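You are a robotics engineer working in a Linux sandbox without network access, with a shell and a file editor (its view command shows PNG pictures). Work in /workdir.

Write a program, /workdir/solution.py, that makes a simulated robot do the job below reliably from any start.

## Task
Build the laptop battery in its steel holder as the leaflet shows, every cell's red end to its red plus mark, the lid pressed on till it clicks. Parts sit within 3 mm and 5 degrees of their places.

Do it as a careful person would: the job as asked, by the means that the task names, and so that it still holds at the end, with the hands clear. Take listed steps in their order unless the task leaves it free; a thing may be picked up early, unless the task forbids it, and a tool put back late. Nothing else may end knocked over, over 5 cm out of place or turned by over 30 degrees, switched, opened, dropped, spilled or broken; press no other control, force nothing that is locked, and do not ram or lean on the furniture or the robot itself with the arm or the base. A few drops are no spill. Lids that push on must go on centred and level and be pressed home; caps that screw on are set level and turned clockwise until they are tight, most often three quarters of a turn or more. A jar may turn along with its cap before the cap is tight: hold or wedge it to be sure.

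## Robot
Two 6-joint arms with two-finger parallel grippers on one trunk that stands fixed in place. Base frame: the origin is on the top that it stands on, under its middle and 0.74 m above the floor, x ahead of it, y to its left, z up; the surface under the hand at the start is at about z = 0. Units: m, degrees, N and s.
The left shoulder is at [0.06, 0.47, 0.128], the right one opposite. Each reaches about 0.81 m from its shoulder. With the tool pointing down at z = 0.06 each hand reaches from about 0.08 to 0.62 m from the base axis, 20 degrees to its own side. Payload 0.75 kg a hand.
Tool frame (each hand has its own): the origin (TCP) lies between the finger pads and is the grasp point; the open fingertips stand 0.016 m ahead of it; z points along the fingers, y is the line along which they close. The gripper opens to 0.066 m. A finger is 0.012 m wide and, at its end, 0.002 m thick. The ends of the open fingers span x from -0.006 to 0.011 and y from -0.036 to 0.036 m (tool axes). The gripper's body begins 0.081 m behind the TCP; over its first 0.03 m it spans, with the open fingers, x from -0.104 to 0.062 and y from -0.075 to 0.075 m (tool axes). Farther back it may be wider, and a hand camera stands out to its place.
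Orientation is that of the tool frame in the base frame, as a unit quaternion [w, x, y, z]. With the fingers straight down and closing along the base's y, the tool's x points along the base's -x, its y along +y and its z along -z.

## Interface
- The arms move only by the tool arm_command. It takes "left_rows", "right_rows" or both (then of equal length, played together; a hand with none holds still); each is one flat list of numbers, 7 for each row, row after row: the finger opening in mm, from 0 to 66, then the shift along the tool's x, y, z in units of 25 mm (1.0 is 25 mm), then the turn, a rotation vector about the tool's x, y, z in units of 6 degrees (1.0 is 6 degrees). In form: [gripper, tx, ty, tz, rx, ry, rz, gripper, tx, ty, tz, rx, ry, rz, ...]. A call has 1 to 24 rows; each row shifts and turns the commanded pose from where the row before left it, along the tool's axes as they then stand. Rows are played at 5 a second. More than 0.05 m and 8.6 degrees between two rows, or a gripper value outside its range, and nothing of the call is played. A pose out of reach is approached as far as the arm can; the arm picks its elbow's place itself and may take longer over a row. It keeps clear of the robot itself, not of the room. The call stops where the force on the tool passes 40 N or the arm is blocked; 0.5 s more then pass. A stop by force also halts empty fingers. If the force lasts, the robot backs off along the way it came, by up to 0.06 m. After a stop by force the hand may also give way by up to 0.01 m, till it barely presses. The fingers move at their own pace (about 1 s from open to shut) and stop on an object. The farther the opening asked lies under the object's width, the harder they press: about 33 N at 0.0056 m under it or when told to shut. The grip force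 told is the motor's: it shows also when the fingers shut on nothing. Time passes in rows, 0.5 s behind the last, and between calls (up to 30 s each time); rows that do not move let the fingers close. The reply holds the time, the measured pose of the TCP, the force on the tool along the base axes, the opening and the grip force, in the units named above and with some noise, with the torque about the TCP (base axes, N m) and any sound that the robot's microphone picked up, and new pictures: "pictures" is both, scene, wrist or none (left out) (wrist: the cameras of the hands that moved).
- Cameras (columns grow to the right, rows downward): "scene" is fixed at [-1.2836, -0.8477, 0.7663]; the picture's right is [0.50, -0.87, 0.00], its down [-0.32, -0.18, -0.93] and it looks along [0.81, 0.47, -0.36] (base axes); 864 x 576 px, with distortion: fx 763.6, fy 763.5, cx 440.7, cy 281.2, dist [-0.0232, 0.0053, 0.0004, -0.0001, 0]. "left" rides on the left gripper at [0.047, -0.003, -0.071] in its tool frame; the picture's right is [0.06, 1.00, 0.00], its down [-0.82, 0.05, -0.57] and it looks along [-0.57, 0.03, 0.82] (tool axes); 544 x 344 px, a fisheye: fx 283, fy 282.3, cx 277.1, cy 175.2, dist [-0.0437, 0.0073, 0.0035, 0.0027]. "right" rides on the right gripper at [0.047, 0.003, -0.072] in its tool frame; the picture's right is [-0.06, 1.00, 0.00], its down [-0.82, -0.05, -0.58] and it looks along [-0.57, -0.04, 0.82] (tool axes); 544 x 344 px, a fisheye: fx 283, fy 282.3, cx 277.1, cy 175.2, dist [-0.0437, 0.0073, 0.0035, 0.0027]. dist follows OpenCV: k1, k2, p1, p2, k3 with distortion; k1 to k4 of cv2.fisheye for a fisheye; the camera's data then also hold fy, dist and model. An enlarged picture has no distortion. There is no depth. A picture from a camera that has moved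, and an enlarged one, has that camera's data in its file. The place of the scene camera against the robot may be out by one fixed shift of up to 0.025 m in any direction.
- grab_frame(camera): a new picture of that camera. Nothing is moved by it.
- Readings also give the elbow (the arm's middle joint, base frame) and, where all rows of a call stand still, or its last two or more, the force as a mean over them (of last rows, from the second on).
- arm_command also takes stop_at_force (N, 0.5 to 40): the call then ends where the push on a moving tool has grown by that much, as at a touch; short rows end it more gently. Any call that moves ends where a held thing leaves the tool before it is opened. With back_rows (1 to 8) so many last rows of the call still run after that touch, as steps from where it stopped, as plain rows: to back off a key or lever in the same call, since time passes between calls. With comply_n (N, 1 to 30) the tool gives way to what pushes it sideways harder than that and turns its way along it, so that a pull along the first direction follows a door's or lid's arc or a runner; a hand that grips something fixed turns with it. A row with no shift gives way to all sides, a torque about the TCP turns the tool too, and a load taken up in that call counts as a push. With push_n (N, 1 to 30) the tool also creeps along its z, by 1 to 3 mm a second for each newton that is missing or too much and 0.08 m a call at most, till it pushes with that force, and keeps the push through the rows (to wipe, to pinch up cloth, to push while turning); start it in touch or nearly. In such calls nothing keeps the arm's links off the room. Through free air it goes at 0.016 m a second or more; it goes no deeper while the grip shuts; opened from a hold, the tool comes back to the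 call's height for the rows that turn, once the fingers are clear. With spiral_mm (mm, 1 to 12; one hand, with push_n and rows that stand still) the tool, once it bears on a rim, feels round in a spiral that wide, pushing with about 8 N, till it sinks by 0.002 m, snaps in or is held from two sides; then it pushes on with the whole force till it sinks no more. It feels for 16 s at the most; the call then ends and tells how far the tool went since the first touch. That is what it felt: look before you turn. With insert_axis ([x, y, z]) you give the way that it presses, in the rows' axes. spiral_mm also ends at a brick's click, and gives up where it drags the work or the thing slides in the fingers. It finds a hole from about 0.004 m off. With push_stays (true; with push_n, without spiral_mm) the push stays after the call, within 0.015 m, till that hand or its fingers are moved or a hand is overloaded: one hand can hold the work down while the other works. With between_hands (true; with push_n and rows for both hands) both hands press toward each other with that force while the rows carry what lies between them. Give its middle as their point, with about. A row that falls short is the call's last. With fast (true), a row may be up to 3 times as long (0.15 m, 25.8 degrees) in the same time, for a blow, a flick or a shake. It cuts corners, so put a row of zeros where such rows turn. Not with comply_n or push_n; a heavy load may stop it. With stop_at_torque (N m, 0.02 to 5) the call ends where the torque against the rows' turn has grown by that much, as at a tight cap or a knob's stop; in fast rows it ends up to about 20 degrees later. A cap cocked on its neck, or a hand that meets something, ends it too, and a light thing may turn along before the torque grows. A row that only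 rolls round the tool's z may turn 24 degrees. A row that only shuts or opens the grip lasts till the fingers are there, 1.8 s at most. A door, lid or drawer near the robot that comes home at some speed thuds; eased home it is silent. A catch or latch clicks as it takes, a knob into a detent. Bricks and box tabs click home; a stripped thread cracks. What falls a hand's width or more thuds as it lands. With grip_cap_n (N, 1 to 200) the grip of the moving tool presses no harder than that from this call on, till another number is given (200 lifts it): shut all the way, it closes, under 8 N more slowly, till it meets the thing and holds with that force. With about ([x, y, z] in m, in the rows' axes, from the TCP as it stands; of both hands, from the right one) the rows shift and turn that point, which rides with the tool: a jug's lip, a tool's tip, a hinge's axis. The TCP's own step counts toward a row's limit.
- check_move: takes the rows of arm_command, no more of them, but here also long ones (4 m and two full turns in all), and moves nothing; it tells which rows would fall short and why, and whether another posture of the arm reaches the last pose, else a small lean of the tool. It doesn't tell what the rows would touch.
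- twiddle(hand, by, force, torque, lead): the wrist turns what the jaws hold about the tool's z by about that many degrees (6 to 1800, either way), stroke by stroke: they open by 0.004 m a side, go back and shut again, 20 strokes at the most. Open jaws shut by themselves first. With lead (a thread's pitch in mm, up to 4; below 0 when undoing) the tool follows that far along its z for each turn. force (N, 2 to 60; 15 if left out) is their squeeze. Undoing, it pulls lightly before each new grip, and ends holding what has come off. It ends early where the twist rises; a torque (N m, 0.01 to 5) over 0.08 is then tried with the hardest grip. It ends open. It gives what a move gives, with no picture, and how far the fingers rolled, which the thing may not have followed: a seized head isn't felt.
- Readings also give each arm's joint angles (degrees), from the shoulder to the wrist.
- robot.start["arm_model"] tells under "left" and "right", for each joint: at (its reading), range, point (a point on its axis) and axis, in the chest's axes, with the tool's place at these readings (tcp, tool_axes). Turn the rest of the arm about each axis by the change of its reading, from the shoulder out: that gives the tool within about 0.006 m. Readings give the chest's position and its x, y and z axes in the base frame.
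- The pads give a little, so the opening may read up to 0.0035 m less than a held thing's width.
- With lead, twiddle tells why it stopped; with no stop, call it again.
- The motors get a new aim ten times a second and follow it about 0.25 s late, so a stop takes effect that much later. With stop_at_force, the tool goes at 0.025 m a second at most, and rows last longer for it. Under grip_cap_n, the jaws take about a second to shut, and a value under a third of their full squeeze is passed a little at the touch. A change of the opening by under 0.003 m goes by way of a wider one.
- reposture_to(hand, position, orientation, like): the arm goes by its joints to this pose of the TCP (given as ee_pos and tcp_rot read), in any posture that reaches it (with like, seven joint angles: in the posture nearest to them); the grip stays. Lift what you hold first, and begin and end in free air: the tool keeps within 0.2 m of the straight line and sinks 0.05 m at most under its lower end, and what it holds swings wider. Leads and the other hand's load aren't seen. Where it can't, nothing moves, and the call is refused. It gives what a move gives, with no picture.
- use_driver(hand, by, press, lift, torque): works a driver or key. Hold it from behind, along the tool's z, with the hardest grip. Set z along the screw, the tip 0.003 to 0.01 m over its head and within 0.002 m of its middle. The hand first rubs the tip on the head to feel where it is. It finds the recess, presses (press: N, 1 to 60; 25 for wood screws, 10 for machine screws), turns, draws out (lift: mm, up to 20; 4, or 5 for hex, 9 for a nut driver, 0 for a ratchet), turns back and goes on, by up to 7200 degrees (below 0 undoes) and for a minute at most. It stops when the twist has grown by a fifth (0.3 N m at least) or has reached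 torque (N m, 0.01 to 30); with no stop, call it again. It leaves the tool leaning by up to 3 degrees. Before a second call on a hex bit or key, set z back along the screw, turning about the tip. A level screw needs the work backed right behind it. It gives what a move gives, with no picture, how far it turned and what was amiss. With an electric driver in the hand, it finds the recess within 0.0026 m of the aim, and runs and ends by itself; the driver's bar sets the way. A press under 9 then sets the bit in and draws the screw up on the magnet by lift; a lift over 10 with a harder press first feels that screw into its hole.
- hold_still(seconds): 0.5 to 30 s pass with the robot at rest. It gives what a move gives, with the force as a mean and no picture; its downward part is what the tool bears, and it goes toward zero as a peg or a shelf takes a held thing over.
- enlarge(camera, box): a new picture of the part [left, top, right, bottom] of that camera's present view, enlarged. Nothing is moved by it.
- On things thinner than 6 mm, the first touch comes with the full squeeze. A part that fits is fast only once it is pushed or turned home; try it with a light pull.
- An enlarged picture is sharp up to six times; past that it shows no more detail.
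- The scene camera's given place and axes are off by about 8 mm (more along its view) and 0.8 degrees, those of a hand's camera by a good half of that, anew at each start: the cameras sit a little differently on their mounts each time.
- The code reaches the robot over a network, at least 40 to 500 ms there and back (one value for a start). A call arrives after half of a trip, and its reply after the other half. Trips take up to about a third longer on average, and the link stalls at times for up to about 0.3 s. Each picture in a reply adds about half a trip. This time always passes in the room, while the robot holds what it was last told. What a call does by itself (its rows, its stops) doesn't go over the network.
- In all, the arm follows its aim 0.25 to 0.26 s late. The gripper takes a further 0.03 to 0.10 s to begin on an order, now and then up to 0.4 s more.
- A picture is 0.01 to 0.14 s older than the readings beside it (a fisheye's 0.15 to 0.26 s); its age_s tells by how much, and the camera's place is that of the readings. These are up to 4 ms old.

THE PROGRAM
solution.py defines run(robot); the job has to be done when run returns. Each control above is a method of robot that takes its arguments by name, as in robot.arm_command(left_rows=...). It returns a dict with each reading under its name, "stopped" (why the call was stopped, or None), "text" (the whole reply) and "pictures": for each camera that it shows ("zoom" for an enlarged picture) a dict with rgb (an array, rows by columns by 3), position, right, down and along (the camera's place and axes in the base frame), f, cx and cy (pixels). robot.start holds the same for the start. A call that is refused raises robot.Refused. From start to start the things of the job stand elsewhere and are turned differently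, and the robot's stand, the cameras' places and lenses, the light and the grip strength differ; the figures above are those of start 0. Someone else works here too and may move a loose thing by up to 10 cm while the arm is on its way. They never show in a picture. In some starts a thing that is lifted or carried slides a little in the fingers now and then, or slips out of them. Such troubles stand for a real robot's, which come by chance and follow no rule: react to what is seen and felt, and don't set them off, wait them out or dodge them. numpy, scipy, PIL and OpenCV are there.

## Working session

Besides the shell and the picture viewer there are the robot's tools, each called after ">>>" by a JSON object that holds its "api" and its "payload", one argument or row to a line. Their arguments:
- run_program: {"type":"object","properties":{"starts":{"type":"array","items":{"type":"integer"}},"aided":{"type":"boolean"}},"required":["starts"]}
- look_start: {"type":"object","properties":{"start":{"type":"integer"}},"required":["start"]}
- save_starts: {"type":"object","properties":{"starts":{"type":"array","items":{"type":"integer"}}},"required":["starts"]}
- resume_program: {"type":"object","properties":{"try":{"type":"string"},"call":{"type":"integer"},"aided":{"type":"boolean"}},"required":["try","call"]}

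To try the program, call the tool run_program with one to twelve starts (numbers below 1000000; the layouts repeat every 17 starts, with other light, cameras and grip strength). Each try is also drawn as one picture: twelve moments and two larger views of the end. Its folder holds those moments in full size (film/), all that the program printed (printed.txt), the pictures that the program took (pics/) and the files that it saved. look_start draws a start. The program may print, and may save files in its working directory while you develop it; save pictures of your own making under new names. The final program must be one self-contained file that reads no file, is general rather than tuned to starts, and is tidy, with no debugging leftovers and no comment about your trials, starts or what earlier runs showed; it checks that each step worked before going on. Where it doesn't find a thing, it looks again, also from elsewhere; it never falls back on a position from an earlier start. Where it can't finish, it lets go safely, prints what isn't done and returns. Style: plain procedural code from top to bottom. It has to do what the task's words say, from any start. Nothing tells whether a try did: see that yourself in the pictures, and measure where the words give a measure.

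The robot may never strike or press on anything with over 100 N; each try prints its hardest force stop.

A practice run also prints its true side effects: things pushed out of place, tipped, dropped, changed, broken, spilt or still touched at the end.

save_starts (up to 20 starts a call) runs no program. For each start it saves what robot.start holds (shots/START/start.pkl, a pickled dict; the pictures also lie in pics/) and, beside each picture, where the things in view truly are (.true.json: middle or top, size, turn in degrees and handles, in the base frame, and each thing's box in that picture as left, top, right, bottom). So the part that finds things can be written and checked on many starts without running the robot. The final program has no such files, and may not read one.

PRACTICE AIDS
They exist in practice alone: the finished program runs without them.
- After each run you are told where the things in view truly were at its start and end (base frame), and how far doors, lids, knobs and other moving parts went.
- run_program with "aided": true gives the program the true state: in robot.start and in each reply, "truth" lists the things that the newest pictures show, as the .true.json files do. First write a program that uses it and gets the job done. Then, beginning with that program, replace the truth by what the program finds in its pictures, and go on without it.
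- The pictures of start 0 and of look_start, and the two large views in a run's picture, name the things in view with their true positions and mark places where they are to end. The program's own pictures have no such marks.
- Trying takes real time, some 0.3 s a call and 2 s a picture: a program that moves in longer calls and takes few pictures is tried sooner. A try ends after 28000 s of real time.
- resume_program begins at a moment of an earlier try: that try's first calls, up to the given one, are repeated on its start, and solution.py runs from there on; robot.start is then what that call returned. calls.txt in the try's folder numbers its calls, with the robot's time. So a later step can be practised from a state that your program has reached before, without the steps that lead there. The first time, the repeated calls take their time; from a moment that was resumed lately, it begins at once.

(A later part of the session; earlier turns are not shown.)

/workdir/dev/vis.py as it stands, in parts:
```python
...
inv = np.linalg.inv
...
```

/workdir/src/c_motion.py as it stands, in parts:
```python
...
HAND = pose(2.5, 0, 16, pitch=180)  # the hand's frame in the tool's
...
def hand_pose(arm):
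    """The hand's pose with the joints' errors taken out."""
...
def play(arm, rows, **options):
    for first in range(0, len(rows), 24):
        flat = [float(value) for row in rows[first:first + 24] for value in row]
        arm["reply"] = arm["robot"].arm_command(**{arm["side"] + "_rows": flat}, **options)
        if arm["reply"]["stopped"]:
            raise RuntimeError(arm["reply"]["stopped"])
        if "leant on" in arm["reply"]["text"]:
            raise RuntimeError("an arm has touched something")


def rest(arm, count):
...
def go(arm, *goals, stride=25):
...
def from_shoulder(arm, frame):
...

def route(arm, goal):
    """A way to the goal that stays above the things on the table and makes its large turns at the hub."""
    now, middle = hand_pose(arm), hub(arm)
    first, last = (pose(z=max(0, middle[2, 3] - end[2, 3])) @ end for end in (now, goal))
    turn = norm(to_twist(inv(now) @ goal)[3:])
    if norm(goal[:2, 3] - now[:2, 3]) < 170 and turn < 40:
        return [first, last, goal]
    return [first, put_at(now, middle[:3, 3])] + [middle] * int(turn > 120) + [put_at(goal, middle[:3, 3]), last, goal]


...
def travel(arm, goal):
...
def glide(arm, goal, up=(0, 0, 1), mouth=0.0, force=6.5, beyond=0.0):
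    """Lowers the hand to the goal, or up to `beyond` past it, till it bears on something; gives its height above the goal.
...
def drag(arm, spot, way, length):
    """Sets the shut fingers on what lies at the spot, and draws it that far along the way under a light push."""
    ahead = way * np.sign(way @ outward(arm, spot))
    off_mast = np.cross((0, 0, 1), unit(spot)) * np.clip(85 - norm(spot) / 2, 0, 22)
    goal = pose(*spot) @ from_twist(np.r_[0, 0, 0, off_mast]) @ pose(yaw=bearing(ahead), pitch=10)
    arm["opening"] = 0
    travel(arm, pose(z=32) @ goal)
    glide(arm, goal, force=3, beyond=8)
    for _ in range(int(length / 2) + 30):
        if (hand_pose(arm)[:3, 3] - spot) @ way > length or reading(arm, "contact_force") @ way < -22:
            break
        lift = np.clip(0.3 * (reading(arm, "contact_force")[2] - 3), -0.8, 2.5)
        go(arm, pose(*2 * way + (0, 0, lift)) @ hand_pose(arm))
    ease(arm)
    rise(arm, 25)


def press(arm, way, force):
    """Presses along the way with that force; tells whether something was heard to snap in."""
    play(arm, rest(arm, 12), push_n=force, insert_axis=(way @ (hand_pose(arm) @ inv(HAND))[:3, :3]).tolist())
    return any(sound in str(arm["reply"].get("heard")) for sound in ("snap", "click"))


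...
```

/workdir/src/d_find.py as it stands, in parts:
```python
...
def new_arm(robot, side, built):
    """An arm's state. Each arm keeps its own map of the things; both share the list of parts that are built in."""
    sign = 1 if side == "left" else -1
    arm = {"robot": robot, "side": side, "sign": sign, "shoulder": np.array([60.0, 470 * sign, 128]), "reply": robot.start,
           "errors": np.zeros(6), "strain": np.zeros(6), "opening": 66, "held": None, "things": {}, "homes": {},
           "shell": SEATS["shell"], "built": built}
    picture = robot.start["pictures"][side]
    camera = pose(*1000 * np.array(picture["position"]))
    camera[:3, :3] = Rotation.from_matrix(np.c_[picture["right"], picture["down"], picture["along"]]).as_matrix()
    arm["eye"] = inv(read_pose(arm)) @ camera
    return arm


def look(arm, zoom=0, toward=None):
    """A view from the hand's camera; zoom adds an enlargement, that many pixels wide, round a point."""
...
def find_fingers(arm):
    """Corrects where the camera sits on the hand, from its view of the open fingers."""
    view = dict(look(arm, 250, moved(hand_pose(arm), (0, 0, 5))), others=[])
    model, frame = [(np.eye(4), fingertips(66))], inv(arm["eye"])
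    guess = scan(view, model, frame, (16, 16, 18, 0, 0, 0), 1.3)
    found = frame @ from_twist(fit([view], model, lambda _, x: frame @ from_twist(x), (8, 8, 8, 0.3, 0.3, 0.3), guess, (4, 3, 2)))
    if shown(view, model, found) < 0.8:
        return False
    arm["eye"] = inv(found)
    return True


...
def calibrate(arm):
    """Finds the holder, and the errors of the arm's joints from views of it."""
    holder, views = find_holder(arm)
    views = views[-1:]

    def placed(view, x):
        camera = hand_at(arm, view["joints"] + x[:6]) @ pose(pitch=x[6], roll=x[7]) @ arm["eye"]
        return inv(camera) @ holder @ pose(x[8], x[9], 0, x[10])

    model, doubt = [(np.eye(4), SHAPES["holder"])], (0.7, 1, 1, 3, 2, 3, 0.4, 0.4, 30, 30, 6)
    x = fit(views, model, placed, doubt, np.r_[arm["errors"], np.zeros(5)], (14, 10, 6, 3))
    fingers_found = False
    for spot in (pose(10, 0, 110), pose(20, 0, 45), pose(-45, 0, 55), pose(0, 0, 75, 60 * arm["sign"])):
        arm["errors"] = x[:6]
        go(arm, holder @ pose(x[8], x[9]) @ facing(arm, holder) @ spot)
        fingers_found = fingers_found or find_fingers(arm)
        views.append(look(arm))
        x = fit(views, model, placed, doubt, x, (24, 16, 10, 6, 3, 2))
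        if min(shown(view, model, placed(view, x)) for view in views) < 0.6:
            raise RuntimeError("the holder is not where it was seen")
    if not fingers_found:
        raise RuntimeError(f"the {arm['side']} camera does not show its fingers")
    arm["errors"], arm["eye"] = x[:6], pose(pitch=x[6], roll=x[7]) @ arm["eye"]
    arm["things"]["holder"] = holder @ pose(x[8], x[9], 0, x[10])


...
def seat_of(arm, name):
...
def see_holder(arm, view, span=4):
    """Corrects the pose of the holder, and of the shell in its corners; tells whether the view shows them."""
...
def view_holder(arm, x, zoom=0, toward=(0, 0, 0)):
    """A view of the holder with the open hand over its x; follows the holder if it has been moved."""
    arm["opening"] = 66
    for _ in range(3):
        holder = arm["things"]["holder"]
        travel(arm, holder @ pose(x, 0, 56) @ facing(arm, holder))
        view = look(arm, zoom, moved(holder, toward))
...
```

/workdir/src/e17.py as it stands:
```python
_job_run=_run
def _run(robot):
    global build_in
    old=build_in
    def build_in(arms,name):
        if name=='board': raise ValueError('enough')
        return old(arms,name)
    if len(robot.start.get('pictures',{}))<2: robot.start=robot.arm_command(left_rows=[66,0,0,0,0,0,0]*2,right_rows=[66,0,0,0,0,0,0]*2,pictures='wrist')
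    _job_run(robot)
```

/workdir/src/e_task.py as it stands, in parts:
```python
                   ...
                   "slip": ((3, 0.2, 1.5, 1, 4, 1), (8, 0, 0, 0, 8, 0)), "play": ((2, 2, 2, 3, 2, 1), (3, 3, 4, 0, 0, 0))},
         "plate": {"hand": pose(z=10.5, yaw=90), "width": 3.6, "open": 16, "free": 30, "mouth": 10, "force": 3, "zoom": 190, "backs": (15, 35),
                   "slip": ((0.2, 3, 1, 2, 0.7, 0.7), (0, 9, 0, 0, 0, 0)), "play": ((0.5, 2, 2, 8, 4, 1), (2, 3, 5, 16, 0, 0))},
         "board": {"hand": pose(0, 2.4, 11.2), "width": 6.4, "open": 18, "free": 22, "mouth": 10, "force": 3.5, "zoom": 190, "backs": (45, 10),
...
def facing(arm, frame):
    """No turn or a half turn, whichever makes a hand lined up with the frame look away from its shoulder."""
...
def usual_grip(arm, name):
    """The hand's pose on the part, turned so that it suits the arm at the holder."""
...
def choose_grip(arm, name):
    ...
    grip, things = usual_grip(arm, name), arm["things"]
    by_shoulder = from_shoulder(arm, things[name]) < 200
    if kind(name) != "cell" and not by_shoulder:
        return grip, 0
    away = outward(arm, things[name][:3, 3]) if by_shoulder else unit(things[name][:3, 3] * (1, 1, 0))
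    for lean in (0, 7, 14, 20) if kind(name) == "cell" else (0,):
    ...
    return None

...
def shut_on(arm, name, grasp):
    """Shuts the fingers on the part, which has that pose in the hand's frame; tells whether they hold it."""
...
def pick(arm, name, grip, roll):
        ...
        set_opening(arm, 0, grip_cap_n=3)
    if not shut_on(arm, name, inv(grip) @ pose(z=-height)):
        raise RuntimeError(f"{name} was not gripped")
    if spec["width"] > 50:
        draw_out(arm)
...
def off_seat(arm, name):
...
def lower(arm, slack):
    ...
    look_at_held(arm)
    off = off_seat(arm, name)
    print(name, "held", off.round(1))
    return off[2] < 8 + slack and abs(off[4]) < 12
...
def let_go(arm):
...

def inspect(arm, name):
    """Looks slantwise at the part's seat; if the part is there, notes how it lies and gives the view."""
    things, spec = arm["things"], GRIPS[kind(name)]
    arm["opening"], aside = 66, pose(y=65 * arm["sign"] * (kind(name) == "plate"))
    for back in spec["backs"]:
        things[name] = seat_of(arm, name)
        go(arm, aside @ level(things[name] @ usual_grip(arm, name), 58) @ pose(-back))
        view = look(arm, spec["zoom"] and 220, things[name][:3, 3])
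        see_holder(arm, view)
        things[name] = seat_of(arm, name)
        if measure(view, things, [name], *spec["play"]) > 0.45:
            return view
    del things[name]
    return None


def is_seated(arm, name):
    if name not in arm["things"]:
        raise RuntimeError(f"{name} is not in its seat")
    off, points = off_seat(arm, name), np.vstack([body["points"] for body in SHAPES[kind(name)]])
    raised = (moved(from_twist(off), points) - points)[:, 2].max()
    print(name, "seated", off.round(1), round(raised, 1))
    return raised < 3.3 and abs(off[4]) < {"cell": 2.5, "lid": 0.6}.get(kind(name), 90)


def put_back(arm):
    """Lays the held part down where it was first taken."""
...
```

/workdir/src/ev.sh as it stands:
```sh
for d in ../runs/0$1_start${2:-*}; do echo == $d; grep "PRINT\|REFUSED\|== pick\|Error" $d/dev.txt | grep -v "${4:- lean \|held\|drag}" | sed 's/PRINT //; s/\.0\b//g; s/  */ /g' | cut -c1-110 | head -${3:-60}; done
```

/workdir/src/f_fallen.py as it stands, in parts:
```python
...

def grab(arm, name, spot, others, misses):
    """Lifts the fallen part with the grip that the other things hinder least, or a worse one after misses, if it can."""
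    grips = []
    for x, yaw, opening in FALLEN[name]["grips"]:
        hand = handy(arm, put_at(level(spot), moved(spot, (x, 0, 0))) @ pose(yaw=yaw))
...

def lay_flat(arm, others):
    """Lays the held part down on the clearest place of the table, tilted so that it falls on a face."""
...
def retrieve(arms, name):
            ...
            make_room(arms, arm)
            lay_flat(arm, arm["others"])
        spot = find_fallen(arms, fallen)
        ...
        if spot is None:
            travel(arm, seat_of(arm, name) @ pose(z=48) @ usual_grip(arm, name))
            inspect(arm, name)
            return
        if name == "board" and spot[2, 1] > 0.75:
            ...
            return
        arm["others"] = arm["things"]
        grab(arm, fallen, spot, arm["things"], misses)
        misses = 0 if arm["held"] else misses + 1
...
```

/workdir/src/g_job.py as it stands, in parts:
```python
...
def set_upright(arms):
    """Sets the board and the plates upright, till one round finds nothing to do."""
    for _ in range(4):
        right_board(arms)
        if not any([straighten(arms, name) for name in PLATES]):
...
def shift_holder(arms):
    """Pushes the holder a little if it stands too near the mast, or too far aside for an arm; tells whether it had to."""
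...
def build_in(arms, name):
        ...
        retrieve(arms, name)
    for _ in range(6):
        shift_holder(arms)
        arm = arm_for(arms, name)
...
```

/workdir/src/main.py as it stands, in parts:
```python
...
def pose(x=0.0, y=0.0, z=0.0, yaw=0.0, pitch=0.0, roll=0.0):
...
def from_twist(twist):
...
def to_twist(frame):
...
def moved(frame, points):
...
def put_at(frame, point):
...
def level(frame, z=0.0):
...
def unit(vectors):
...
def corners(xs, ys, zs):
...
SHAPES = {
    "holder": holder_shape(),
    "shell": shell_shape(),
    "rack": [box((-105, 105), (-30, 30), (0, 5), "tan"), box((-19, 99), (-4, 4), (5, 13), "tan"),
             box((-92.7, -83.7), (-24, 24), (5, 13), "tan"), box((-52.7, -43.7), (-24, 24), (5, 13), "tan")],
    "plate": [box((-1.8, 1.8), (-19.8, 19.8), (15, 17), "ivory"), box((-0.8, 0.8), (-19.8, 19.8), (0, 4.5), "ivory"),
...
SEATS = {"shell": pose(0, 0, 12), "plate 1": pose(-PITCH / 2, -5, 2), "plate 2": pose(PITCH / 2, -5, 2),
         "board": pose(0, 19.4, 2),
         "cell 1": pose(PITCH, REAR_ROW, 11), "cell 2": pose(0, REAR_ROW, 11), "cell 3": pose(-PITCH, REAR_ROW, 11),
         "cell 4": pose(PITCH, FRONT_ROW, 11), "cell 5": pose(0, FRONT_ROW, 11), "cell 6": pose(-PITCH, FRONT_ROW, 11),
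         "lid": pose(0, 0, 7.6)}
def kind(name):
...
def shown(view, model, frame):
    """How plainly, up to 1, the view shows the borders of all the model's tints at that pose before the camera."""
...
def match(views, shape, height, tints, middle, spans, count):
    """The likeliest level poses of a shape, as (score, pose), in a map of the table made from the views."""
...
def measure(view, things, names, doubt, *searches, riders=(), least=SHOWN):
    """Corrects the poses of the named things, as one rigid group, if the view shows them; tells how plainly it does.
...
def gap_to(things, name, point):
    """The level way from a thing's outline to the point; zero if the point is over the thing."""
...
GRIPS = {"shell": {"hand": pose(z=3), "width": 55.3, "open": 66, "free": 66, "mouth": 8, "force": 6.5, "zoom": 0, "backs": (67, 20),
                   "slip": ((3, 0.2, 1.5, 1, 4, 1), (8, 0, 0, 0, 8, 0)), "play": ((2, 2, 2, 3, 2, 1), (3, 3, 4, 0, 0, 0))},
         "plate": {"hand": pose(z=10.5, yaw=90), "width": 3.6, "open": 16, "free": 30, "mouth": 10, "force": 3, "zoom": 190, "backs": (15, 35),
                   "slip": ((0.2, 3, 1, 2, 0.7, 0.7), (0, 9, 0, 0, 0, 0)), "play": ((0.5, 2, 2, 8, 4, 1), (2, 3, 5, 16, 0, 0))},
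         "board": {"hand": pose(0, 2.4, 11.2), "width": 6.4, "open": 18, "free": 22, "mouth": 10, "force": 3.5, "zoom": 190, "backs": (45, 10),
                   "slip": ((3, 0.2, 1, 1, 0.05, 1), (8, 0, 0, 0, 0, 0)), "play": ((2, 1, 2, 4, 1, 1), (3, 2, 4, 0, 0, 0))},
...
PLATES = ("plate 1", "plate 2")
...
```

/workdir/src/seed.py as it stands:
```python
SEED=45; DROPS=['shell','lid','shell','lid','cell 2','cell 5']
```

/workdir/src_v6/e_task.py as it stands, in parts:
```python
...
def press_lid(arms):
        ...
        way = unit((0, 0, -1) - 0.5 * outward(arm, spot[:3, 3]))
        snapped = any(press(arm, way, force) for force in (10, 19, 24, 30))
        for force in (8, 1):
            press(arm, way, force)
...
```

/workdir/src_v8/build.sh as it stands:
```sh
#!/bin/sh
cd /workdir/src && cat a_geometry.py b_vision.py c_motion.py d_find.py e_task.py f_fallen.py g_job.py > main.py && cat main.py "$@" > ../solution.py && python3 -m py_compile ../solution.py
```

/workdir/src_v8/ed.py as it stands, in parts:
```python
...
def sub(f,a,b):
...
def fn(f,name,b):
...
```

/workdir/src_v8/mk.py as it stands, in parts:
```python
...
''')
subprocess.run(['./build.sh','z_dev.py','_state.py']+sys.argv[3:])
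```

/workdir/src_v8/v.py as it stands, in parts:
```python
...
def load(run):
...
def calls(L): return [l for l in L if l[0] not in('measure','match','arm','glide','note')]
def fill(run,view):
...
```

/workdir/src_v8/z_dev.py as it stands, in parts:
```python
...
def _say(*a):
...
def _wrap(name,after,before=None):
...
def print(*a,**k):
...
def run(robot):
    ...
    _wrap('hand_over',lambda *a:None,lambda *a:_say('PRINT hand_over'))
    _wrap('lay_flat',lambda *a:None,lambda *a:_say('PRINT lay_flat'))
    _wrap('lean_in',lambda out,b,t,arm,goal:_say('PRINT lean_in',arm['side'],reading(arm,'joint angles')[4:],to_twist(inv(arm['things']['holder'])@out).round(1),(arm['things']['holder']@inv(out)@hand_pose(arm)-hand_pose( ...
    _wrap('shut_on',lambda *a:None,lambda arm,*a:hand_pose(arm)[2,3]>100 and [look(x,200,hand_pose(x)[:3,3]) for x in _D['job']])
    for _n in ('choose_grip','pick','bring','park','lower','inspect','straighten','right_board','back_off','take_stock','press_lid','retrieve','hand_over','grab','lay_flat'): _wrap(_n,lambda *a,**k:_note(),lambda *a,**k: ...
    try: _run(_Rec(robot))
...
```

View /workdir/pics/m1.png

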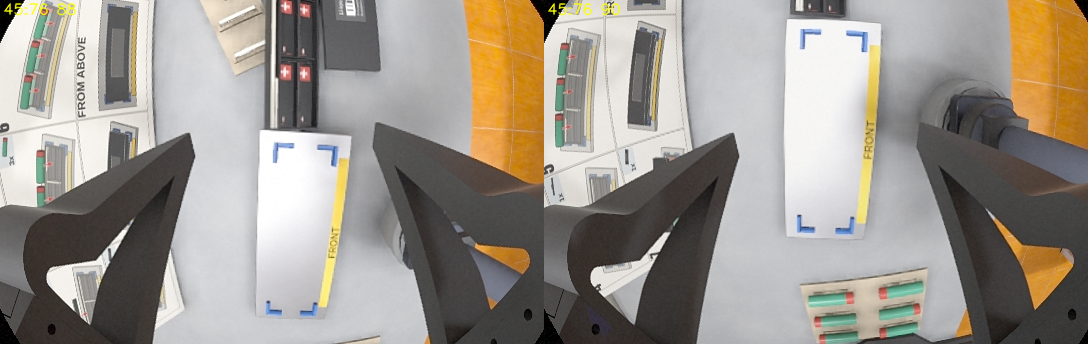

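```bash
cd /workdir/src; cp -r ../src ../src_v9; cat > pv.py <<'E'
from v import *
rows=[]
for run in sys.argv[1:]:
    L=load(run); C=calls(L); seen=set(); cnt={}
    for t,k,r in L:
        if t!='measure' or k['names']!=['shell'] or k['n'] in seen or 'holder' not in k['after']: continue
        n=k['n']; seen.add(n)
        T=next((C[m][2]['truth'] for m in (n,n-1) if C[m][2].get('truth')),None)
        if not T: continue
        th=dict(k['after']); view=k['view']
        rel=inv(th['shell'])@view['hand']
        if abs(rel[0,0])<.9 or not 35<rel[2,3]<55: continue
        for name in PLATES:
            seat=th['shell']@SEATS[name]
            back=-(inv(view['hand'])@seat)[0,3]*-1
            if not -30<back<70: continue
            tr=[x for x in T if 'plate' in x['name'] and norm(1000*np.array(x['centre'][:2])-seat[:2,3])<20]
            if not tr: continue
            key=(name,round(back/15))
            cnt[key]=cnt.get(key,0)+1
            if cnt[key]>1: continue
            fill(run,view); t2=dict(th); t2[name]=seat
            s=measure(view,t2,[name],*GRIPS['plate']['play'])
            print(run,n,name,'back %d'%back,'zoom',len(view['pictures'])-1,'tilt',tr[0]['tilt'],'score %.2f'%s,to_twist(inv(seat)@t2[name]).round(1))
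E
python3 -W ignore pv.py 45:81 45:71 45:75 45:78
```

```text
45:81 271 plate 1 back 33 zoom 1 tilt 0 score 0.00 [ 0.  0.  0. -0.  0.  0.]
45:81 307 plate 2 back 5 zoom 1 tilt 90 score 0.51 [ 0.3 -4.3 -0.4  4.5  5.4 -0.1]
45:81 310 plate 1 back 48 zoom 1 tilt 0 score 0.78 [-0.  -0.4  0.2 -0.4 -1.2  0. ]
45:81 310 plate 2 back -22 zoom 1 tilt 90 score 0.42 [-0.1 -3.4 -0.1  6.2 -1.6 -0.4]
45:71 281 plate 1 back 32 zoom 1 tilt 0 score 0.00 [ 0.  0.  0.  0.  0. -0.]
45:71 315 plate 2 back 4 zoom 1 tilt 0 score 0.61 [ 0.1 -0.4 -0.4  0.2  0.4  0. ]
45:71 463 plate 2 back 30 zoom 1 tilt 0 score 0.00 [ 0.  0.  0.  0. -0. -0.]
45:71 490 plate 1 back 4 zoom 1 tilt 0 score 0.73 [-0.   0.1 -0.6 -0.3 -0.5 -0.1]
45:71 586 plate 1 back 47 zoom 1 tilt 0 score 0.00 [-0. -0.  0. -0.  0.  0.]
45:71 841 plate 1 back -20 zoom 1 tilt 8 score 0.91 [-0.4  0.5  0.2 -0.8 -4.4 -0. ]
45:71 841 plate 2 back 51 zoom 1 tilt 0 score 0.65 [-0.   0.7  0.2 -0.2 -0.4 -0. ]
45:71 880 plate 1 back -23 zoom 1 tilt 0 score 0.82 [ 0.3  0.4 -0.2 -0.6  0.3  0. ]
45:71 986 plate 2 back 53 zoom 1 tilt 0 score 0.65 [-0.   0.7 -0.1  0.2 -0.5 -0.1]
45:71 989 plate 2 back -18 zoom 1 tilt 0 score 0.84 [ 0.2  0.7 -0.2 -0.1 -0.2 -0.3]
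45:75 265 plate 1 back 39 zoom 0 tilt 0 score 0.83 [ 0.   0.5  0.  -0.1  0.2  0. ]
45:75 298 plate 2 back 34 zoom 0 tilt 17 score 0.45 [  0.2   0.1   2.1 -10.1   2.8   0.2]
45:75 421 plate 1 back 31 zoom 1 tilt 0 score 0.00 [-0.  0.  0. -0.  0.  0.]
45:75 455 plate 2 back 5 zoom 1 tilt 0 score 0.56 [ 0.  -0.2 -0.8  0.8 -0.   0.1]
45:75 576 plate 1 back 2 zoom 1 tilt 0 score 0.75 [-0.  -0.8 -0.3 -0.8 -0.5 -0.1]
45:75 816 plate 1 back -16 zoom 1 tilt 8 score 0.91 [-0.1 -0.1 -1.2  1.1 -4.5  0. ]
45:75 816 plate 2 back 55 zoom 1 tilt 0 score 0.62 [-0.   0.1 -1.1  1.  -0.7 -0. ]
45:75 918 plate 2 back 37 zoom 1 tilt 0 score 0.75 [-0.  -0.1 -0.2  0.1 -0.1 -0. ]
45:75 963 plate 2 back -16 zoom 1 tilt 0 score 0.78 [ 0.   0.  -0.3  0.4 -0.2 -0.1]
45:78 159 plate 1 back 37 zoom 0 tilt 18 score 0.06 [ 0.  0.  0. -0. -0. -0.]
45:78 562 plate 2 back 4 zoom 1 tilt 0 score 0.57 [-0.1 -0.1 -0.4  0.1 -0.8 -0. ]
45:78 650 plate 2 back 30 zoom 1 tilt 0 score 0.00 [-0.  0.  0. -0. -0.  0.]
45:78 677 plate 1 back 2 zoom 1 tilt 0 score 0.81 [ 0.1 -0.3 -0.6 -0.8  0.   0.2]
45:78 790 plate 2 back 7 zoom 1 tilt 0 score 0.72 [-0.  -0.1  0.5 -1.2 -0.7  0.2]
45:78 949 plate 2 back 40 zoom 1 tilt 0 score 0.85 [-0.   0.4 -0.2 -1.   0.1 -0. ]
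45:78 996 plate 1 back -17 zoom 1 tilt 0 score 0.85 [ 0.2  0.6 -0.3 -0.8  0.  -0. ]
45:78 996 plate 2 back 54 zoom 1 tilt 0 score 0.65 [-0.   0.6 -0.1 -1.  -0.5 -0. ]
45:78 999 plate 2 back -16 zoom 1 tilt 0 score 0.89 [ 0.2  0.3 -0.6 -1.7 -0.4  0.1]
```

```bash
cd /workdir/src; python3 - <<'E'
import glob,re,collections,numpy as np
S=collections.defaultdict(list)
for f in glob.glob('../runs/04[0-5]_*/dev.txt'):
    L=open(f).read().split('\n')
    for i,l in enumerate(L):
        m=re.match(r'\d+ PRINT (\w+).* seated \[(.*)\] (\S+)',l)
        if m and float(m[3])<3.3:
            s=re.search(r' 1 (\d\.\d\d) ',L[i-1])
            if s: S[m[1]].append((float(s[1]),abs(float(m[2].split()[1]))))
for k,v in S.items():
    v=np.array(v); print(k,len(v),np.sort(v[:,0])[:6],np.median(v[:,0]),np.sort(v[:,1])[-5:])
E
python3 -W ignore v.py 45:78 159 45:75 298; sh ev.sh 45 78 14 drag;  sh ev.sh 45 73 30 drag
```

```text
shell 40 [0.87 0.91 0.92 0.92 0.94 0.94] 0.97 [0.7 0.7 0.7 0.7 0.8]
plate 72 [0.47 0.53 0.56 0.56 0.58 0.59] 0.825 [1.  1.2 1.9 2.3 2.4]
board 32 [0.81 0.81 0.82 0.85 0.85 0.85] 0.87 [1.2 1.3 1.3 1.7 1.8]
cell 164 [0.92 0.93 0.93 0.93 0.93 0.93] 0.96 [1.2 1.2 1.3 1.3 1.8]
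lid 87 [0.85 0.88 0.93 0.94 0.95 0.96] 0.99 [1.  1.  1.2 1.3 1.4]
== ../runs/045_start78
55 == pick shell right roll 0 d=237 t= 120
107 shell seated [-0.9 0.4 0.1 0.9 -0.1 -0. ] 0.7 | (-0,-0,z18,t0)
107 == pick plate 1 right roll 0 d=375 t= 190.9
135 induced skew -4
156 trouble plate 1 is not in its seat | 
176 fallen_plate 0.17 [ 251. -208. 12. 0. 0. 93.] [ 0.15 -0.51 0.85] | 
197 fallen_plate 0.19 [ 96. 216. 4. -0. -0. -157.] [ 0.05 -0. 1. ] | 
203 fallen_plate 0.22 [ 90. 231. 23. 0. 0. 152.] [-0.04 0.69 0.72] | 
209 fallen_plate 0.33 [102. 203. 13. 0. 0. 87.] [-0.08 -0.01 1. ] | 
214 == pick plate 1 left roll 0 d=426 t= 373
324 plate 1 seated [-0. 1. -0.1 -0. -0.5 -0.1] -0.1 | (1,0,z23,t0)
324 plate 1 lean -0.2 | (1,0,z23,t0)
326 == pick plate 2 right roll 0 d=344 t= 302.3
412 plate 2 seated [-0.3 -1.4 2.1 -4.2 -5.5 -0.3] 3.7 | (0,-2,z22,t9)
== ../runs/045_start73
56 == pick shell right roll -0 d=179 t= 114.2
108 shell seated [ 0. -0.2 -0.4 0.4 -0.1 0.1] -0 | (1,-0,z18,t0)
108 == pick plate 1 right roll 0 d=322 t= 181.1
166 plate 1 seated [-0. -0.3 0.1 0.5 -0.3 0. ] 0.3 | (1,-1,z23,t0)
166 plate 1 lean -0.4 | (1,-1,z23,t0)
166 == pick plate 2 right roll 0 d=285 t= 249.6
194 induced skew 4
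218 trouble plate 2 is not in its seat | 
238 fallen_plate 0.18 [ 190. -187. -6. 0. 0. 81.] [ 0.01 -0.51 0.86] | 
246 fallen_plate 0.03 [ -6. 105. 4. 0. 0. 115.] [ 0.02 -0.7 0.71] | 
267 fallen_plate 0.24 [ 55. 257. 21. 0. 0. 6.] [-0.02 0.89 0.45] | 
273 fallen_plate 0.19 [ 67. 313. 9. -0. -0. -177.] [-0.01 -0. 1. ] | 
280 fallen_plate 0.32 [ 61. 239. 1. 0. 0. -78.] [0.21 0.8 0.56] | 
312 == pick plate 2 right roll 0 d=279 t= 487.3
318 trouble plate 2 is not where it was seen | 
339 fallen_plate 0.15 [ 186. -201. 3. 0. 0. 76.] [-0.27 0.11 0.96] | 
359 fallen_plate 0.31 [ 59. 244. 12. 0. 0. 88.] [-0.3 0.61 0.73] | 
365 fallen_plate 0.21 [ 69. 314. 14. 0. 0. 0.] [-0.05 0.07 1. ] | 
371 fallen_plate 0.22 [ 48. 257. 3. 0. 0. -14.] [ 0.07 -0.65 0.75] | 
402 == pick plate 2 right roll 0 d=278 t= 654
408 trouble plate 2 is not where it was seen | 
429 fallen_plate 0.18 [ 187. -195. 12. 0. 0. 71.] [-0.49 0.55 0.68] | 
437 fallen_plate 0.04 [ -5. 110. 4. 0. 0. 113.] [0.04 0.03 1. ] | 
458 fallen_plate 0.23 [ 55. 257. 21. 0. 0. 7.] [-0.03 0.89 0.46] | 
464 fallen_plate 0.15 [ 67. 324. 7. 0. 0. 26.] [-0.14 -0.91 0.4 ] | 
471 fallen_plate 0.35 [ 66. 238. -4. 0. 0. -89.] [ 0.31 -0.54 0.78] | 
503 == pick plate 2 right roll 0 d=278 t= 835.6
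509 trouble plate 2 is not where it was seen | 
530 fallen_plate 0.15 [ 189. -191. 4. 0. 0. 79.] [-0.1 0.63 0.77] | 
551 fallen_plate 0.22 [ 57. 260. 6. 0. 0. 7.] [-0.1 0.75 0.66] | 
```

View /workdir/pics/m1.png

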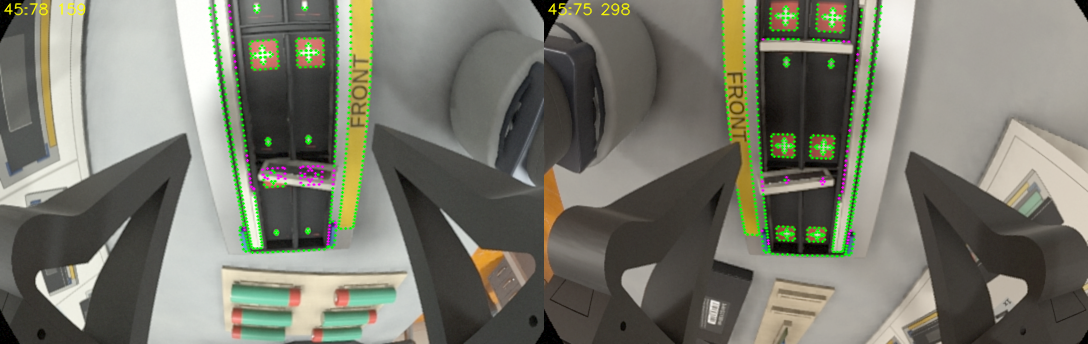

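```bash
cd /workdir/src; cat > pv2.py <<'E'
from v import *
import time
for run in sys.argv[1:]:
    L=load(run); C=calls(L); seen=set(); cnt={}
    for t,k,r in L:
        if t!='measure' or k['names']!=['shell'] or k['n'] in seen or 'holder' not in k['after']: continue
        n=k['n']; seen.add(n)
        T=next((C[m][2]['truth'] for m in (n,n-1) if C[m][2].get('truth')),None)
        if not T: continue
        th=dict(k['after']); view=k['view']
        rel=inv(th['shell'])@view['hand']
        if abs(rel[0,0])<.9 or not 35<rel[2,3]<55: continue
        for name in PLATES:
            seat=th['shell']@SEATS[name]
            back=(inv(view['hand'])@seat)[0,3]
            if not -45<back<70: continue
            tr=[x for x in T if 'plate' in x['name'] and norm(1000*np.array(x['centre'][:2])-seat[:2,3])<20]
            if not tr or tr[0]['tilt']<10: continue
            key=(name,round(back/15),tr[0]['tilt']//3)
            cnt[key]=cnt.get(key,0)+1
            if cnt[key]>1: continue
            fill(run,view); out=''
            for play in (GRIPS['plate']['play'],((1,2,2,8,4,2),(2,6,6,20,0,0)),((1,2,2,8,8,2),(0,6,6,20,10,0))):
                t2=dict(th); t2[name]=seat; t0=time.time()
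                s=measure(view,t2,[name],*play); out+=' | %.2f %s %.1fs'%(s,to_twist(inv(seat)@t2[name]).round().astype(int),time.time()-t0)
            print(run,n,'back %d'%back,'tilt',tr[0]['tilt'],moved(inv(seat),1000*np.array(tr[0]['centre'])).round(),out)
E
python3 -W ignore pv2.py 45:73 45:75 45:78 45:80 45:81 45:82 45:83 45:79
```

```text
45:73 221 back -31 tilt 14 [ 1. -3. 14.]  | 0.96 [ 0  1  0 -3 -1  0] 0.1s | 0.98 [ 0  1  0 -2 -1  1] 0.1s | 0.98 [ 0  1  0 -2 -2  1] 0.3s
45:73 249 back 37 tilt 14 [-1.  2. 14.]  | 0.69 [0 2 3 6 3 0] 0.1s | 0.76 [ 1  2  2  6  3 -1] 0.1s | 0.74 [ 1  2  1  7  7 -1] 0.2s
45:73 342 back 38 tilt 14 [-0.  3. 14.]  | 0.72 [0 3 3 7 3 0] 0.1s | 0.77 [ 1  3  2  6  2 -1] 0.1s | 0.71 [ 1  2  1  7  8 -1] 0.2s
45:75 265 back -32 tilt 17 [ 0. -8. 15.]  | 0.68 [ 0 -1  0  3 -2  0] 0.1s | 0.82 [-1 -2  0  1 -3 -3] 0.1s | 0.80 [ 0 -2  0  1 -4 -3] 0.2s
45:75 298 back 34 tilt 17 [-4. -5. 14.]  | 0.45 [  0   0   2 -10   3   0] 0.0s | 0.46 [  1   0   2 -10   1   1] 0.1s | 0.52 [  0   0   1 -10   6   1] 0.1s
45:78 159 back 37 tilt 18 [ 3.  0. 15.]  | 0.06 [0 0 0 0 0 0] 0.0s | 0.18 [0 0 0 0 0 0] 0.1s | 0.35 [0 0 0 0 0 0] 0.2s
45:78 179 back -36 tilt 18 [-7. 10. 14.]  | 0.80 [ 0 -1  0  3 -3  0] 0.1s | 0.79 [ 0 -1  0  3 -2  0] 0.1s | 0.86 [ 0 -1  0  3 -4  1] 0.2s
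45:81 271 back -38 tilt 90 [  6. -10.  11.]  | 0.38 [ 0  0  0 -8 -2 -2] 0.1s | 0.39 [ 0 -3  1  6 -1 -3] 0.1s | 0.38 [ 0 -3  1  6 -2 -3] 0.3s
45:81 307 back 5 tilt 90 [ 6. -9. 11.]  | 0.51 [ 0 -4  0  4  5  0] 0.1s | 0.58 [ 1 -5  1 -3  3 -3] 0.1s | 0.60 [ 0 -5  1 -3  4 -3] 0.2s
45:81 310 back -22 tilt 90 [ 6. -9. 11.]  | 0.42 [ 0 -3  0  6 -2  0] 0.1s | 0.45 [ 0 -4  0  5  0 -4] 0.1s | 0.45 [ 0 -4  0  5  0 -4] 0.3s
45:81 365 back 6 tilt 98 [-4.  7. 15.]  | 0.20 [0 0 0 0 0 0] 0.1s | 0.52 [  0  -8   1 -10   0   6] 0.1s | 0.28 [0 0 0 0 0 0] 0.3s
45:81 543 back 3 tilt 93 [-2.  4. 15.]  | 0.09 [0 0 0 0 0 0] 0.1s | 0.08 [0 0 0 0 0 0] 0.1s | 0.08 [0 0 0 0 0 0] 0.3s
45:81 606 back 7 tilt 106 [ 4.  6. 20.]  | 0.06 [0 0 0 0 0 0] 0.1s | 0.07 [0 0 0 0 0 0] 0.1s | 0.08 [0 0 0 0 0 0] 0.3s
45:81 669 back 3 tilt 109 [ 3.  6. 20.]  | 0.07 [0 0 0 0 0 0] 0.1s | 0.05 [0 0 0 0 0 0] 0.1s | 0.07 [0 0 0 0 0 0] 0.3s
45:81 734 back 6 tilt 113 [ 6.  7. 19.]  | 0.09 [0 0 0 0 0 0] 0.1s | 0.12 [0 0 0 0 0 0] 0.1s | 0.10 [0 0 0 0 0 0] 0.3s
45:83 164 back 38 tilt 16 [ 1.  5. 13.]  | 0.21 [0 0 0 0 0 0] 0.0s | 0.47 [-1  2  3  1 -3  0] 0.1s | 0.48 [-1  2  2  1 -8  1] 0.1s
45:83 184 back -37 tilt 16 [-7. 14. 14.]  | 0.81 [ 0  0  0 -1 -4  0] 0.1s | 0.81 [-1  0  0 -1 -4  1] 0.1s | 0.81 [ 0  0  0 -1 -6  1] 0.2s
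```

```bash
cd /workdir/src; cat ed.py; python3 - <<'E'
from ed import *
sub('c_motion.py','''        if arm["reply"]["stopped"]:
''','''        arm["clicked"] |= any(sound in str(arm["reply"].get("heard")) for sound in ("snap", "click"))
        if arm["reply"]["stopped"]:
''')
fn('c_motion.py','press','''def press(arm, way, force):
    play(arm, rest(arm, 12), push_n=force, insert_axis=(way @ (hand_pose(arm) @ inv(HAND))[:3, :3]).tolist())
''')
sub('c_motion.py','''def route(arm, goal):''','''def off_mast(hand):
    """The hand's pose, moved outward as far as it takes to keep the open fingers clear of the mast."""
    return pose(*unit(hand[:2, 3]) * max(0, 120 - norm(hand[:2, 3]))) @ hand


def route(arm, goal):''')
sub('c_motion.py','''    off_mast = np.cross((0, 0, 1), unit(spot)) * np.clip(85 - norm(spot) / 2, 0, 22)
    goal = pose(*spot) @ from_twist(np.r_[0, 0, 0, off_mast]) @''','''    lean = np.cross((0, 0, 1), unit(spot)) * np.clip(85 - norm(spot) / 2, 0, 22)  # away from the mast
    goal = pose(*spot) @ from_twist(np.r_[0, 0, 0, lean]) @''')
sub('d_find.py','''"shell": SEATS["shell"], "built": built}''','''"shell": SEATS["shell"], "built": built, "fingers_found": False, "clicked": False}''')
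sub('d_find.py','''    if shown(view, model, found) < 0.8:
        return False
    arm["eye"] = inv(found)
    return True
''','''    if shown(view, model, found) > 0.8:
        arm["eye"], arm["fingers_found"] = inv(found), True
''')
sub('d_find.py','''    fingers_found = False
''','')
sub('d_find.py','''        go(arm, holder @ pose(x[8], x[9]) @ facing(arm, holder) @ spot)
        fingers_found = fingers_found or find_fingers(arm)
''','''        go(arm, off_mast(holder @ pose(x[8], x[9]) @ facing(arm, holder) @ spot))
        if not arm["fingers_found"]:
            find_fingers(arm)
''')
sub('d_find.py','''    if not fingers_found:
''','''    if not arm["fingers_found"]:
''')
sub('d_find.py','''        travel(arm, holder @ pose(x, 0, 56) @ facing(arm, holder))''','''        travel(arm, off_mast(holder @ pose(x, 0, 56) @ facing(arm, holder)))''')
fn('e_task.py','inspect','''def inspect(arm, name):
    """Looks slantwise at the part's seat and notes how the part lies; gives the view if it sits well.

    If the part does not show, a steeper view, which cannot tell its height, may find it for another grip.
    """
    things, spec = arm["things"], GRIPS[kind(name)]
    points = np.vstack([body["points"] for body in SHAPES[kind(name)]])
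    arm["opening"] = 66
    for steep, back in enumerate(spec["backs"]):
        travel(arm, off_mast(level(seat_of(arm, name), 58) @ facing(arm, things["holder"]) @ pose(-back)))
        things[name] = seat_of(arm, name)
        view = look(arm, spec["zoom"] and 220, things[name][:3, 3])
        see_holder(arm, view)
        things[name] = seat_of(arm, name)
        if measure(view, things, [name], *spec["play"]) > 0.5:
            off = to_twist(inv(seat_of(arm, name)) @ things[name])
            raised = (moved(from_twist(off), points) - points)[:, 2].max()
            print(name, "seated", off.round(1), round(raised, 1))
            sits = raised < 3.3 and abs(off[1]) < 2.6 and abs(off[4]) < {"cell": 2.5, "lid": 0.6}.get(kind(name), 90)
            return view if sits and not steep else None
    del things[name]
    raise RuntimeError(f"{name} is not in its seat")
''')
import re
s=open('e_task.py').read(); a=s.index('def is_seated'); b=s.index('def put_back'); open('e_task.py','w').write(s[:a]+s[b:])
sub('e_task.py','"backs": (15, 35)','"backs": (35, -30)')
sub('e_task.py','"play": ((0.5, 2, 2, 8, 4, 1), (2, 3, 5, 16, 0, 0))','"play": ((0.5, 2, 2, 8, 4, 2), (2, 5, 5, 18, 0, 0))')
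sub('f_fallen.py','''            travel(arm, seat_of(arm, name) @ pose(z=48) @ usual_grip(arm, name))
            inspect(arm, name)
''','''            with suppress(RuntimeError):  # if it is not in its seat, it may still be in its rack
                inspect(arm, name)
''')
sub('f_fallen.py','''        snapped = any(press(arm, way, force) for force in (10, 19, 24, 30))
''','''        for force in (10, 19, 24, 30):
            press(arm, way, force)
            if arm["clicked"]:
                break
''') if 'snapped' in open('f_fallen.py').read() else None
E
grep -n "snapped\|is_seated" *.py | grep -v "^main\|^e[0-9]"
```

```text
import re
def sub(f,a,b):
    s=open(f).read(); assert s.count(a)==1,(f,a,s.count(a)); open(f,'w').write(s.replace(a,b))
def fn(f,name,b):
    s=open(f).read(); m=re.search(r'^def %s\(.*?(?=^def |^# ---|^[A-Z]+ = |\Z)'%name,s,re.S|re.M); open(f,'w').write(s[:m.start()]+(b.strip('\n')+'\n\n\n' if b else '')+s[m.end():])
g_job.py:96:        snapped = any(press(arm, way, force) for force in (10, 19, 24, 30))
g_job.py:101:        if snapped:
g_job.py:103:            if not is_seated(arm, "lid"):
g_job.py:176:        if is_seated(arm, name):
```

```bash
cd /workdir/src; python3 - <<'E'
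from ed import *
sub('g_job.py','''        snapped = any(press(arm, way, force) for force in (10, 19, 24, 30))
''','''        for force in (10, 19, 24, 30):
            press(arm, way, force)
            if any(other["clicked"] for other in arms):
                break
''')
sub('g_job.py','''        if snapped:
            inspect(arm, "lid")
            if not is_seated(arm, "lid"):
''','''        if any(other["clicked"] for other in arms):
            if not inspect(arm, "lid"):
''')
sub('g_job.py','''        if is_seated(arm, name):
''','''        if view:
''')
sub('g_job.py','''    for _ in range(6):
        shift_holder(arms)''','''    for _ in range(4):
        shift_holder(arms)''')
sub('e_task.py','''    off = off_seat(arm, name)
    print(name, "held"''','''    off = off_seat(arm, name)
    print(name,  "held"''')
sub('e_task.py','off = to_twist(inv(seat_of(arm, name)) @ things[name])','off = off_seat(arm, name)')
sub('e_task.py','''    by_shoulder = from_shoulder(arm, things[name]) < 200
''','''    by_shoulder = from_shoulder(arm, things[name]) < 200
    if GRIPS[kind(name)]["width"] > 50:  # something may lie beside its middle
        grip = pose((0, 50, -50)[arm["misses"].count(name) % 3]) @ grip
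''')
sub('e_task.py','''    if not shut_on(arm, name, inv(grip) @ pose(z=-height)):
''','''    if not shut_on(arm, name, inv(grip) @ pose(z=-height)):
        arm["misses"].append(name)
''')
sub('d_find.py','"homes": {},\n','"homes": {}, "misses": [],\n')
E
grep -n "homes" [a-g]_*.py
```

```text
d_find.py:13:           "errors": np.zeros(6), "strain": np.zeros(6), "opening": 66, "held": None, "things": {}, "homes": {}, "misses": [],
e_task.py:127:    arm["homes"].setdefault(name, level(hand_pose(arm) @ arm["grasp"], part[2, 3]))
e_task.py:278:    home = arm["homes"][arm["held"]] @ inv(arm["grasp"])
f_fallen.py:98:    arm["homes"][arm["held"]] = put_at(hand @ arm["grasp"], spot + (0, 0, 6 + abs(roll) / 3))
g_job.py:146:    if name in RACKED and any(name in arm["homes"] for arm in arms) and not any(arm["held"] == name for arm in arms):
```

```bash
cd /workdir/src; python3 - <<'E'
from ed import *
fn('f_fallen.py','lay_flat','')
fn('e_task.py','put_back','''def clear_spot(arm):
    """A pose for the held part on the clearest place of the table, tilted so that a thin part falls on a face."""
    others = {name: place for name, place in arm["things"].items() if name != arm["held"]}
    spots = [np.array(spot) for spot in corners(range(5, 230, 10), np.arange(0, 230, 20) * arm["sign"], (0,)) if norm(spot) > 190]
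    spot = max(spots, key=lambda spot: min(norm(gap_to(others, name, spot + (0, y, 0))) for name in others for y in (-45, 0, 45)))
    along, normal = arm["grasp"][:3, 0], arm["grasp"][:3, 2] * np.sign(arm["grasp"][2, 2])
    roll = np.clip(np.degrees(np.arcsin(np.cross(normal, (0, 0, 1)) @ along)), -30, 30)
    hand = pose(yaw=-90 * arm["sign"]) @ from_twist(np.r_[0, 0, 0, roll * along])
    return put_at(hand @ arm["grasp"], spot + (0, 0, 6 + abs(roll) / 3))


def put_back(arm):
    """Lays the held part down where this hand first picked it up, or else on a clear spot."""
    home = (arm["homes"][arm["held"]] if arm["held"] in arm["homes"] else clear_spot(arm)) @ inv(arm["grasp"])
    travel(arm, pose(z=30) @ home)
    glide(arm, home, force=3)
    arm["things"].pop(arm["held"], None)
    let_go(arm)
''')
sub('f_fallen.py','lay_flat(arm, arm["others"])','put_back(arm)')
sub('f_fallen.py','''        arm["others"] = arm["things"]
        grab(arm, fallen, spot, arm["things"], misses)''','''        grab(arm, fallen, spot, misses)''')
sub('f_fallen.py','def grab(arm, name, spot, others, misses):','def grab(arm, name, spot, misses):')
sub('f_fallen.py','''    grips = []
''','''    grips, others = [], arm["things"]
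''')
sub('z_dev.py',"""_wrap('lay_flat',lambda *a:None,lambda *a:_say('PRINT lay_flat'))""","""_wrap('put_back',lambda *a:None,lambda *a:_say('PRINT put_back'))""")
sub('z_dev.py',"'grab','lay_flat'","'grab','put_back'")
E
./build.sh z_dev.py seed.py e17.py; cat mk.py rc.py
```

```text
# usage: mk.py RUN CALL exp.py  -> dev solution with the state at that call embedded as ARMS, THINGS
from v import *
import base64, subprocess
L=load(sys.argv[1]); n=int(sys.argv[2]); arms={}; things={}; c=-1; job=None
for t,k,r in L:
    if t=='arm': arms[k['side']]=k
    elif t=='glide': arms[k['arm']['side']]=k['arm']; last=k['arm']['side']
    elif t=='measure': things=k['after']
    elif t=='note': job=k; last=None
    elif t!='match':
        c+=1
        if c>n: break
def plain(x):
    if isinstance(x,np.ndarray): return 'np.array(%r)'%x.tolist()
    if isinstance(x,dict): return '{'+','.join('%r:%s'%(k,plain(v)) for k,v in x.items() if k!='reply')+'}'
    if isinstance(x,list): return '['+','.join(map(plain,x))+']'
    if isinstance(x,np.generic): return repr(x.item())
    return repr(x)
open('_state.py','w').write('\nARMS=%s\nTHINGS=%s\nJOB=%s\nLAST=%r\n'%(plain(arms),plain(things),plain(job),last)+'''
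def _arms(robot):
    for a in ARMS.values(): a.update(robot=robot,reply=robot.start); _put(('arm',a,None))
    return ARMS
def _job(robot):
    built=JOB[0]['built']; _D['job']=JOB
    for a in JOB:
        if a['side']==LAST: a.update(ARMS[LAST])
        a.update(robot=robot,reply=robot.start,built=built); _put(('arm',a,None))
    JOB.sort(key=lambda a:hand_pose(a)[2,3])
    return JOB
def _all(tag): _say(tag,' '.join(n[:2]+_state(n) for n in SEATS))
def _truth(arm,name):
    return [((1000*np.array(x['centre'])).round().tolist(),x['yaw'],x['tilt']) for x in arm['reply'].get('truth',[]) if name in x['name']]
''')
subprocess.run(['./build.sh','z_dev.py','_state.py']+sys.argv[3:])
# rc.py RUN DEVCALL -> the line of calls.txt with the same robot time
from v import *
C=calls(load(sys.argv[1])); t=C[int(sys.argv[2])][2]['time_s']; print(t)
import re
for l in open(rundir(sys.argv[1])+'/calls.txt'):
    if any(abs(float(x)-t)<.25 for x in re.findall(r'\d+\.\d',l)): print(l.strip()[:100])
```

>>> {"api": "resume_program", "payload": {
  "try": "045_start72",
  "call": 15,
  "aided": true
}}

```text
start 72: the program ran to its end; ended at 227 s after 88 calls; force stops 0; side effects: none; picture: runs/046_start72/film.png
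truly, at the start (base frame, m): steel battery holder middle [0.145, 0.018, 0.009], turned -74.0 degrees; lower battery shell middle [-0.003, -0.273, 0.006], turned -84.0 degrees; contact plate middle [0.208, -0.221, 0.014], turned -74.0 degrees; contact plate middle [0.219, -0.259, 0.014], turned -74.0 degrees; protection board middle [0.246, -0.343, 0.013], turned -74.0 degrees; lithium cell middle [0.105, 0.336, 0.014], turned -21.0 degrees; lithium cell middle [0.086, 0.289, 0.014], turned 159.0 degrees; lithium cell middle [0.068, 0.243, 0.014], turned -21.0 degrees; lithium cell middle [0.198, 0.299, 0.014], turned -21.0 degrees; lithium cell middle [0.18, 0.253, 0.014], turned -21.0 degrees; lithium cell middle [0.161, 0.206, 0.014], turned 159.0 degrees; battery lid middle [0.099, -0.29, 0.007], turned -90.0 degrees; leaflet middle [0.438, -0.034, 0.133], turned -99.0 degrees; slotted parts rack middle [0.232, -0.305, 0.007], turned -74.0 degrees; cell rack middle [0.133, 0.271, 0.004], turned -111.0 degrees
truly, at the end (base frame, m): steel battery holder middle [0.071, 0.03, 0.009], turned -75.0 degrees; lower battery shell middle [-0.003, -0.273, 0.006], turned -84.0 degrees; contact plate middle [0.208, -0.221, 0.014], turned -74.0 degrees; contact plate middle [0.219, -0.259, 0.014], turned -74.0 degrees; protection board middle [0.246, -0.343, 0.013], turned -74.0 degrees; lithium cell middle [0.105, 0.336, 0.014], turned -21.0 degrees; lithium cell middle [0.086, 0.289, 0.014], turned 159.0 degrees; lithium cell middle [0.068, 0.243, 0.014], turned -21.0 degrees; lithium cell middle [0.198, 0.299, 0.014], turned -21.0 degrees; lithium cell middle [0.18, 0.253, 0.014], turned -21.0 degrees; lithium cell middle [0.161, 0.206, 0.014], turned 159.0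 degrees; battery lid middle [0.099, -0.29, 0.007], turned -90.0 degrees; slotted parts rack middle [0.232, -0.305, 0.007], turned -74.0 degrees; cell rack middle [0.133, 0.271, 0.004], turned -111.0 degrees; leaflet middle [0.438, -0.034, 0.133], turned -99.0 degrees
```

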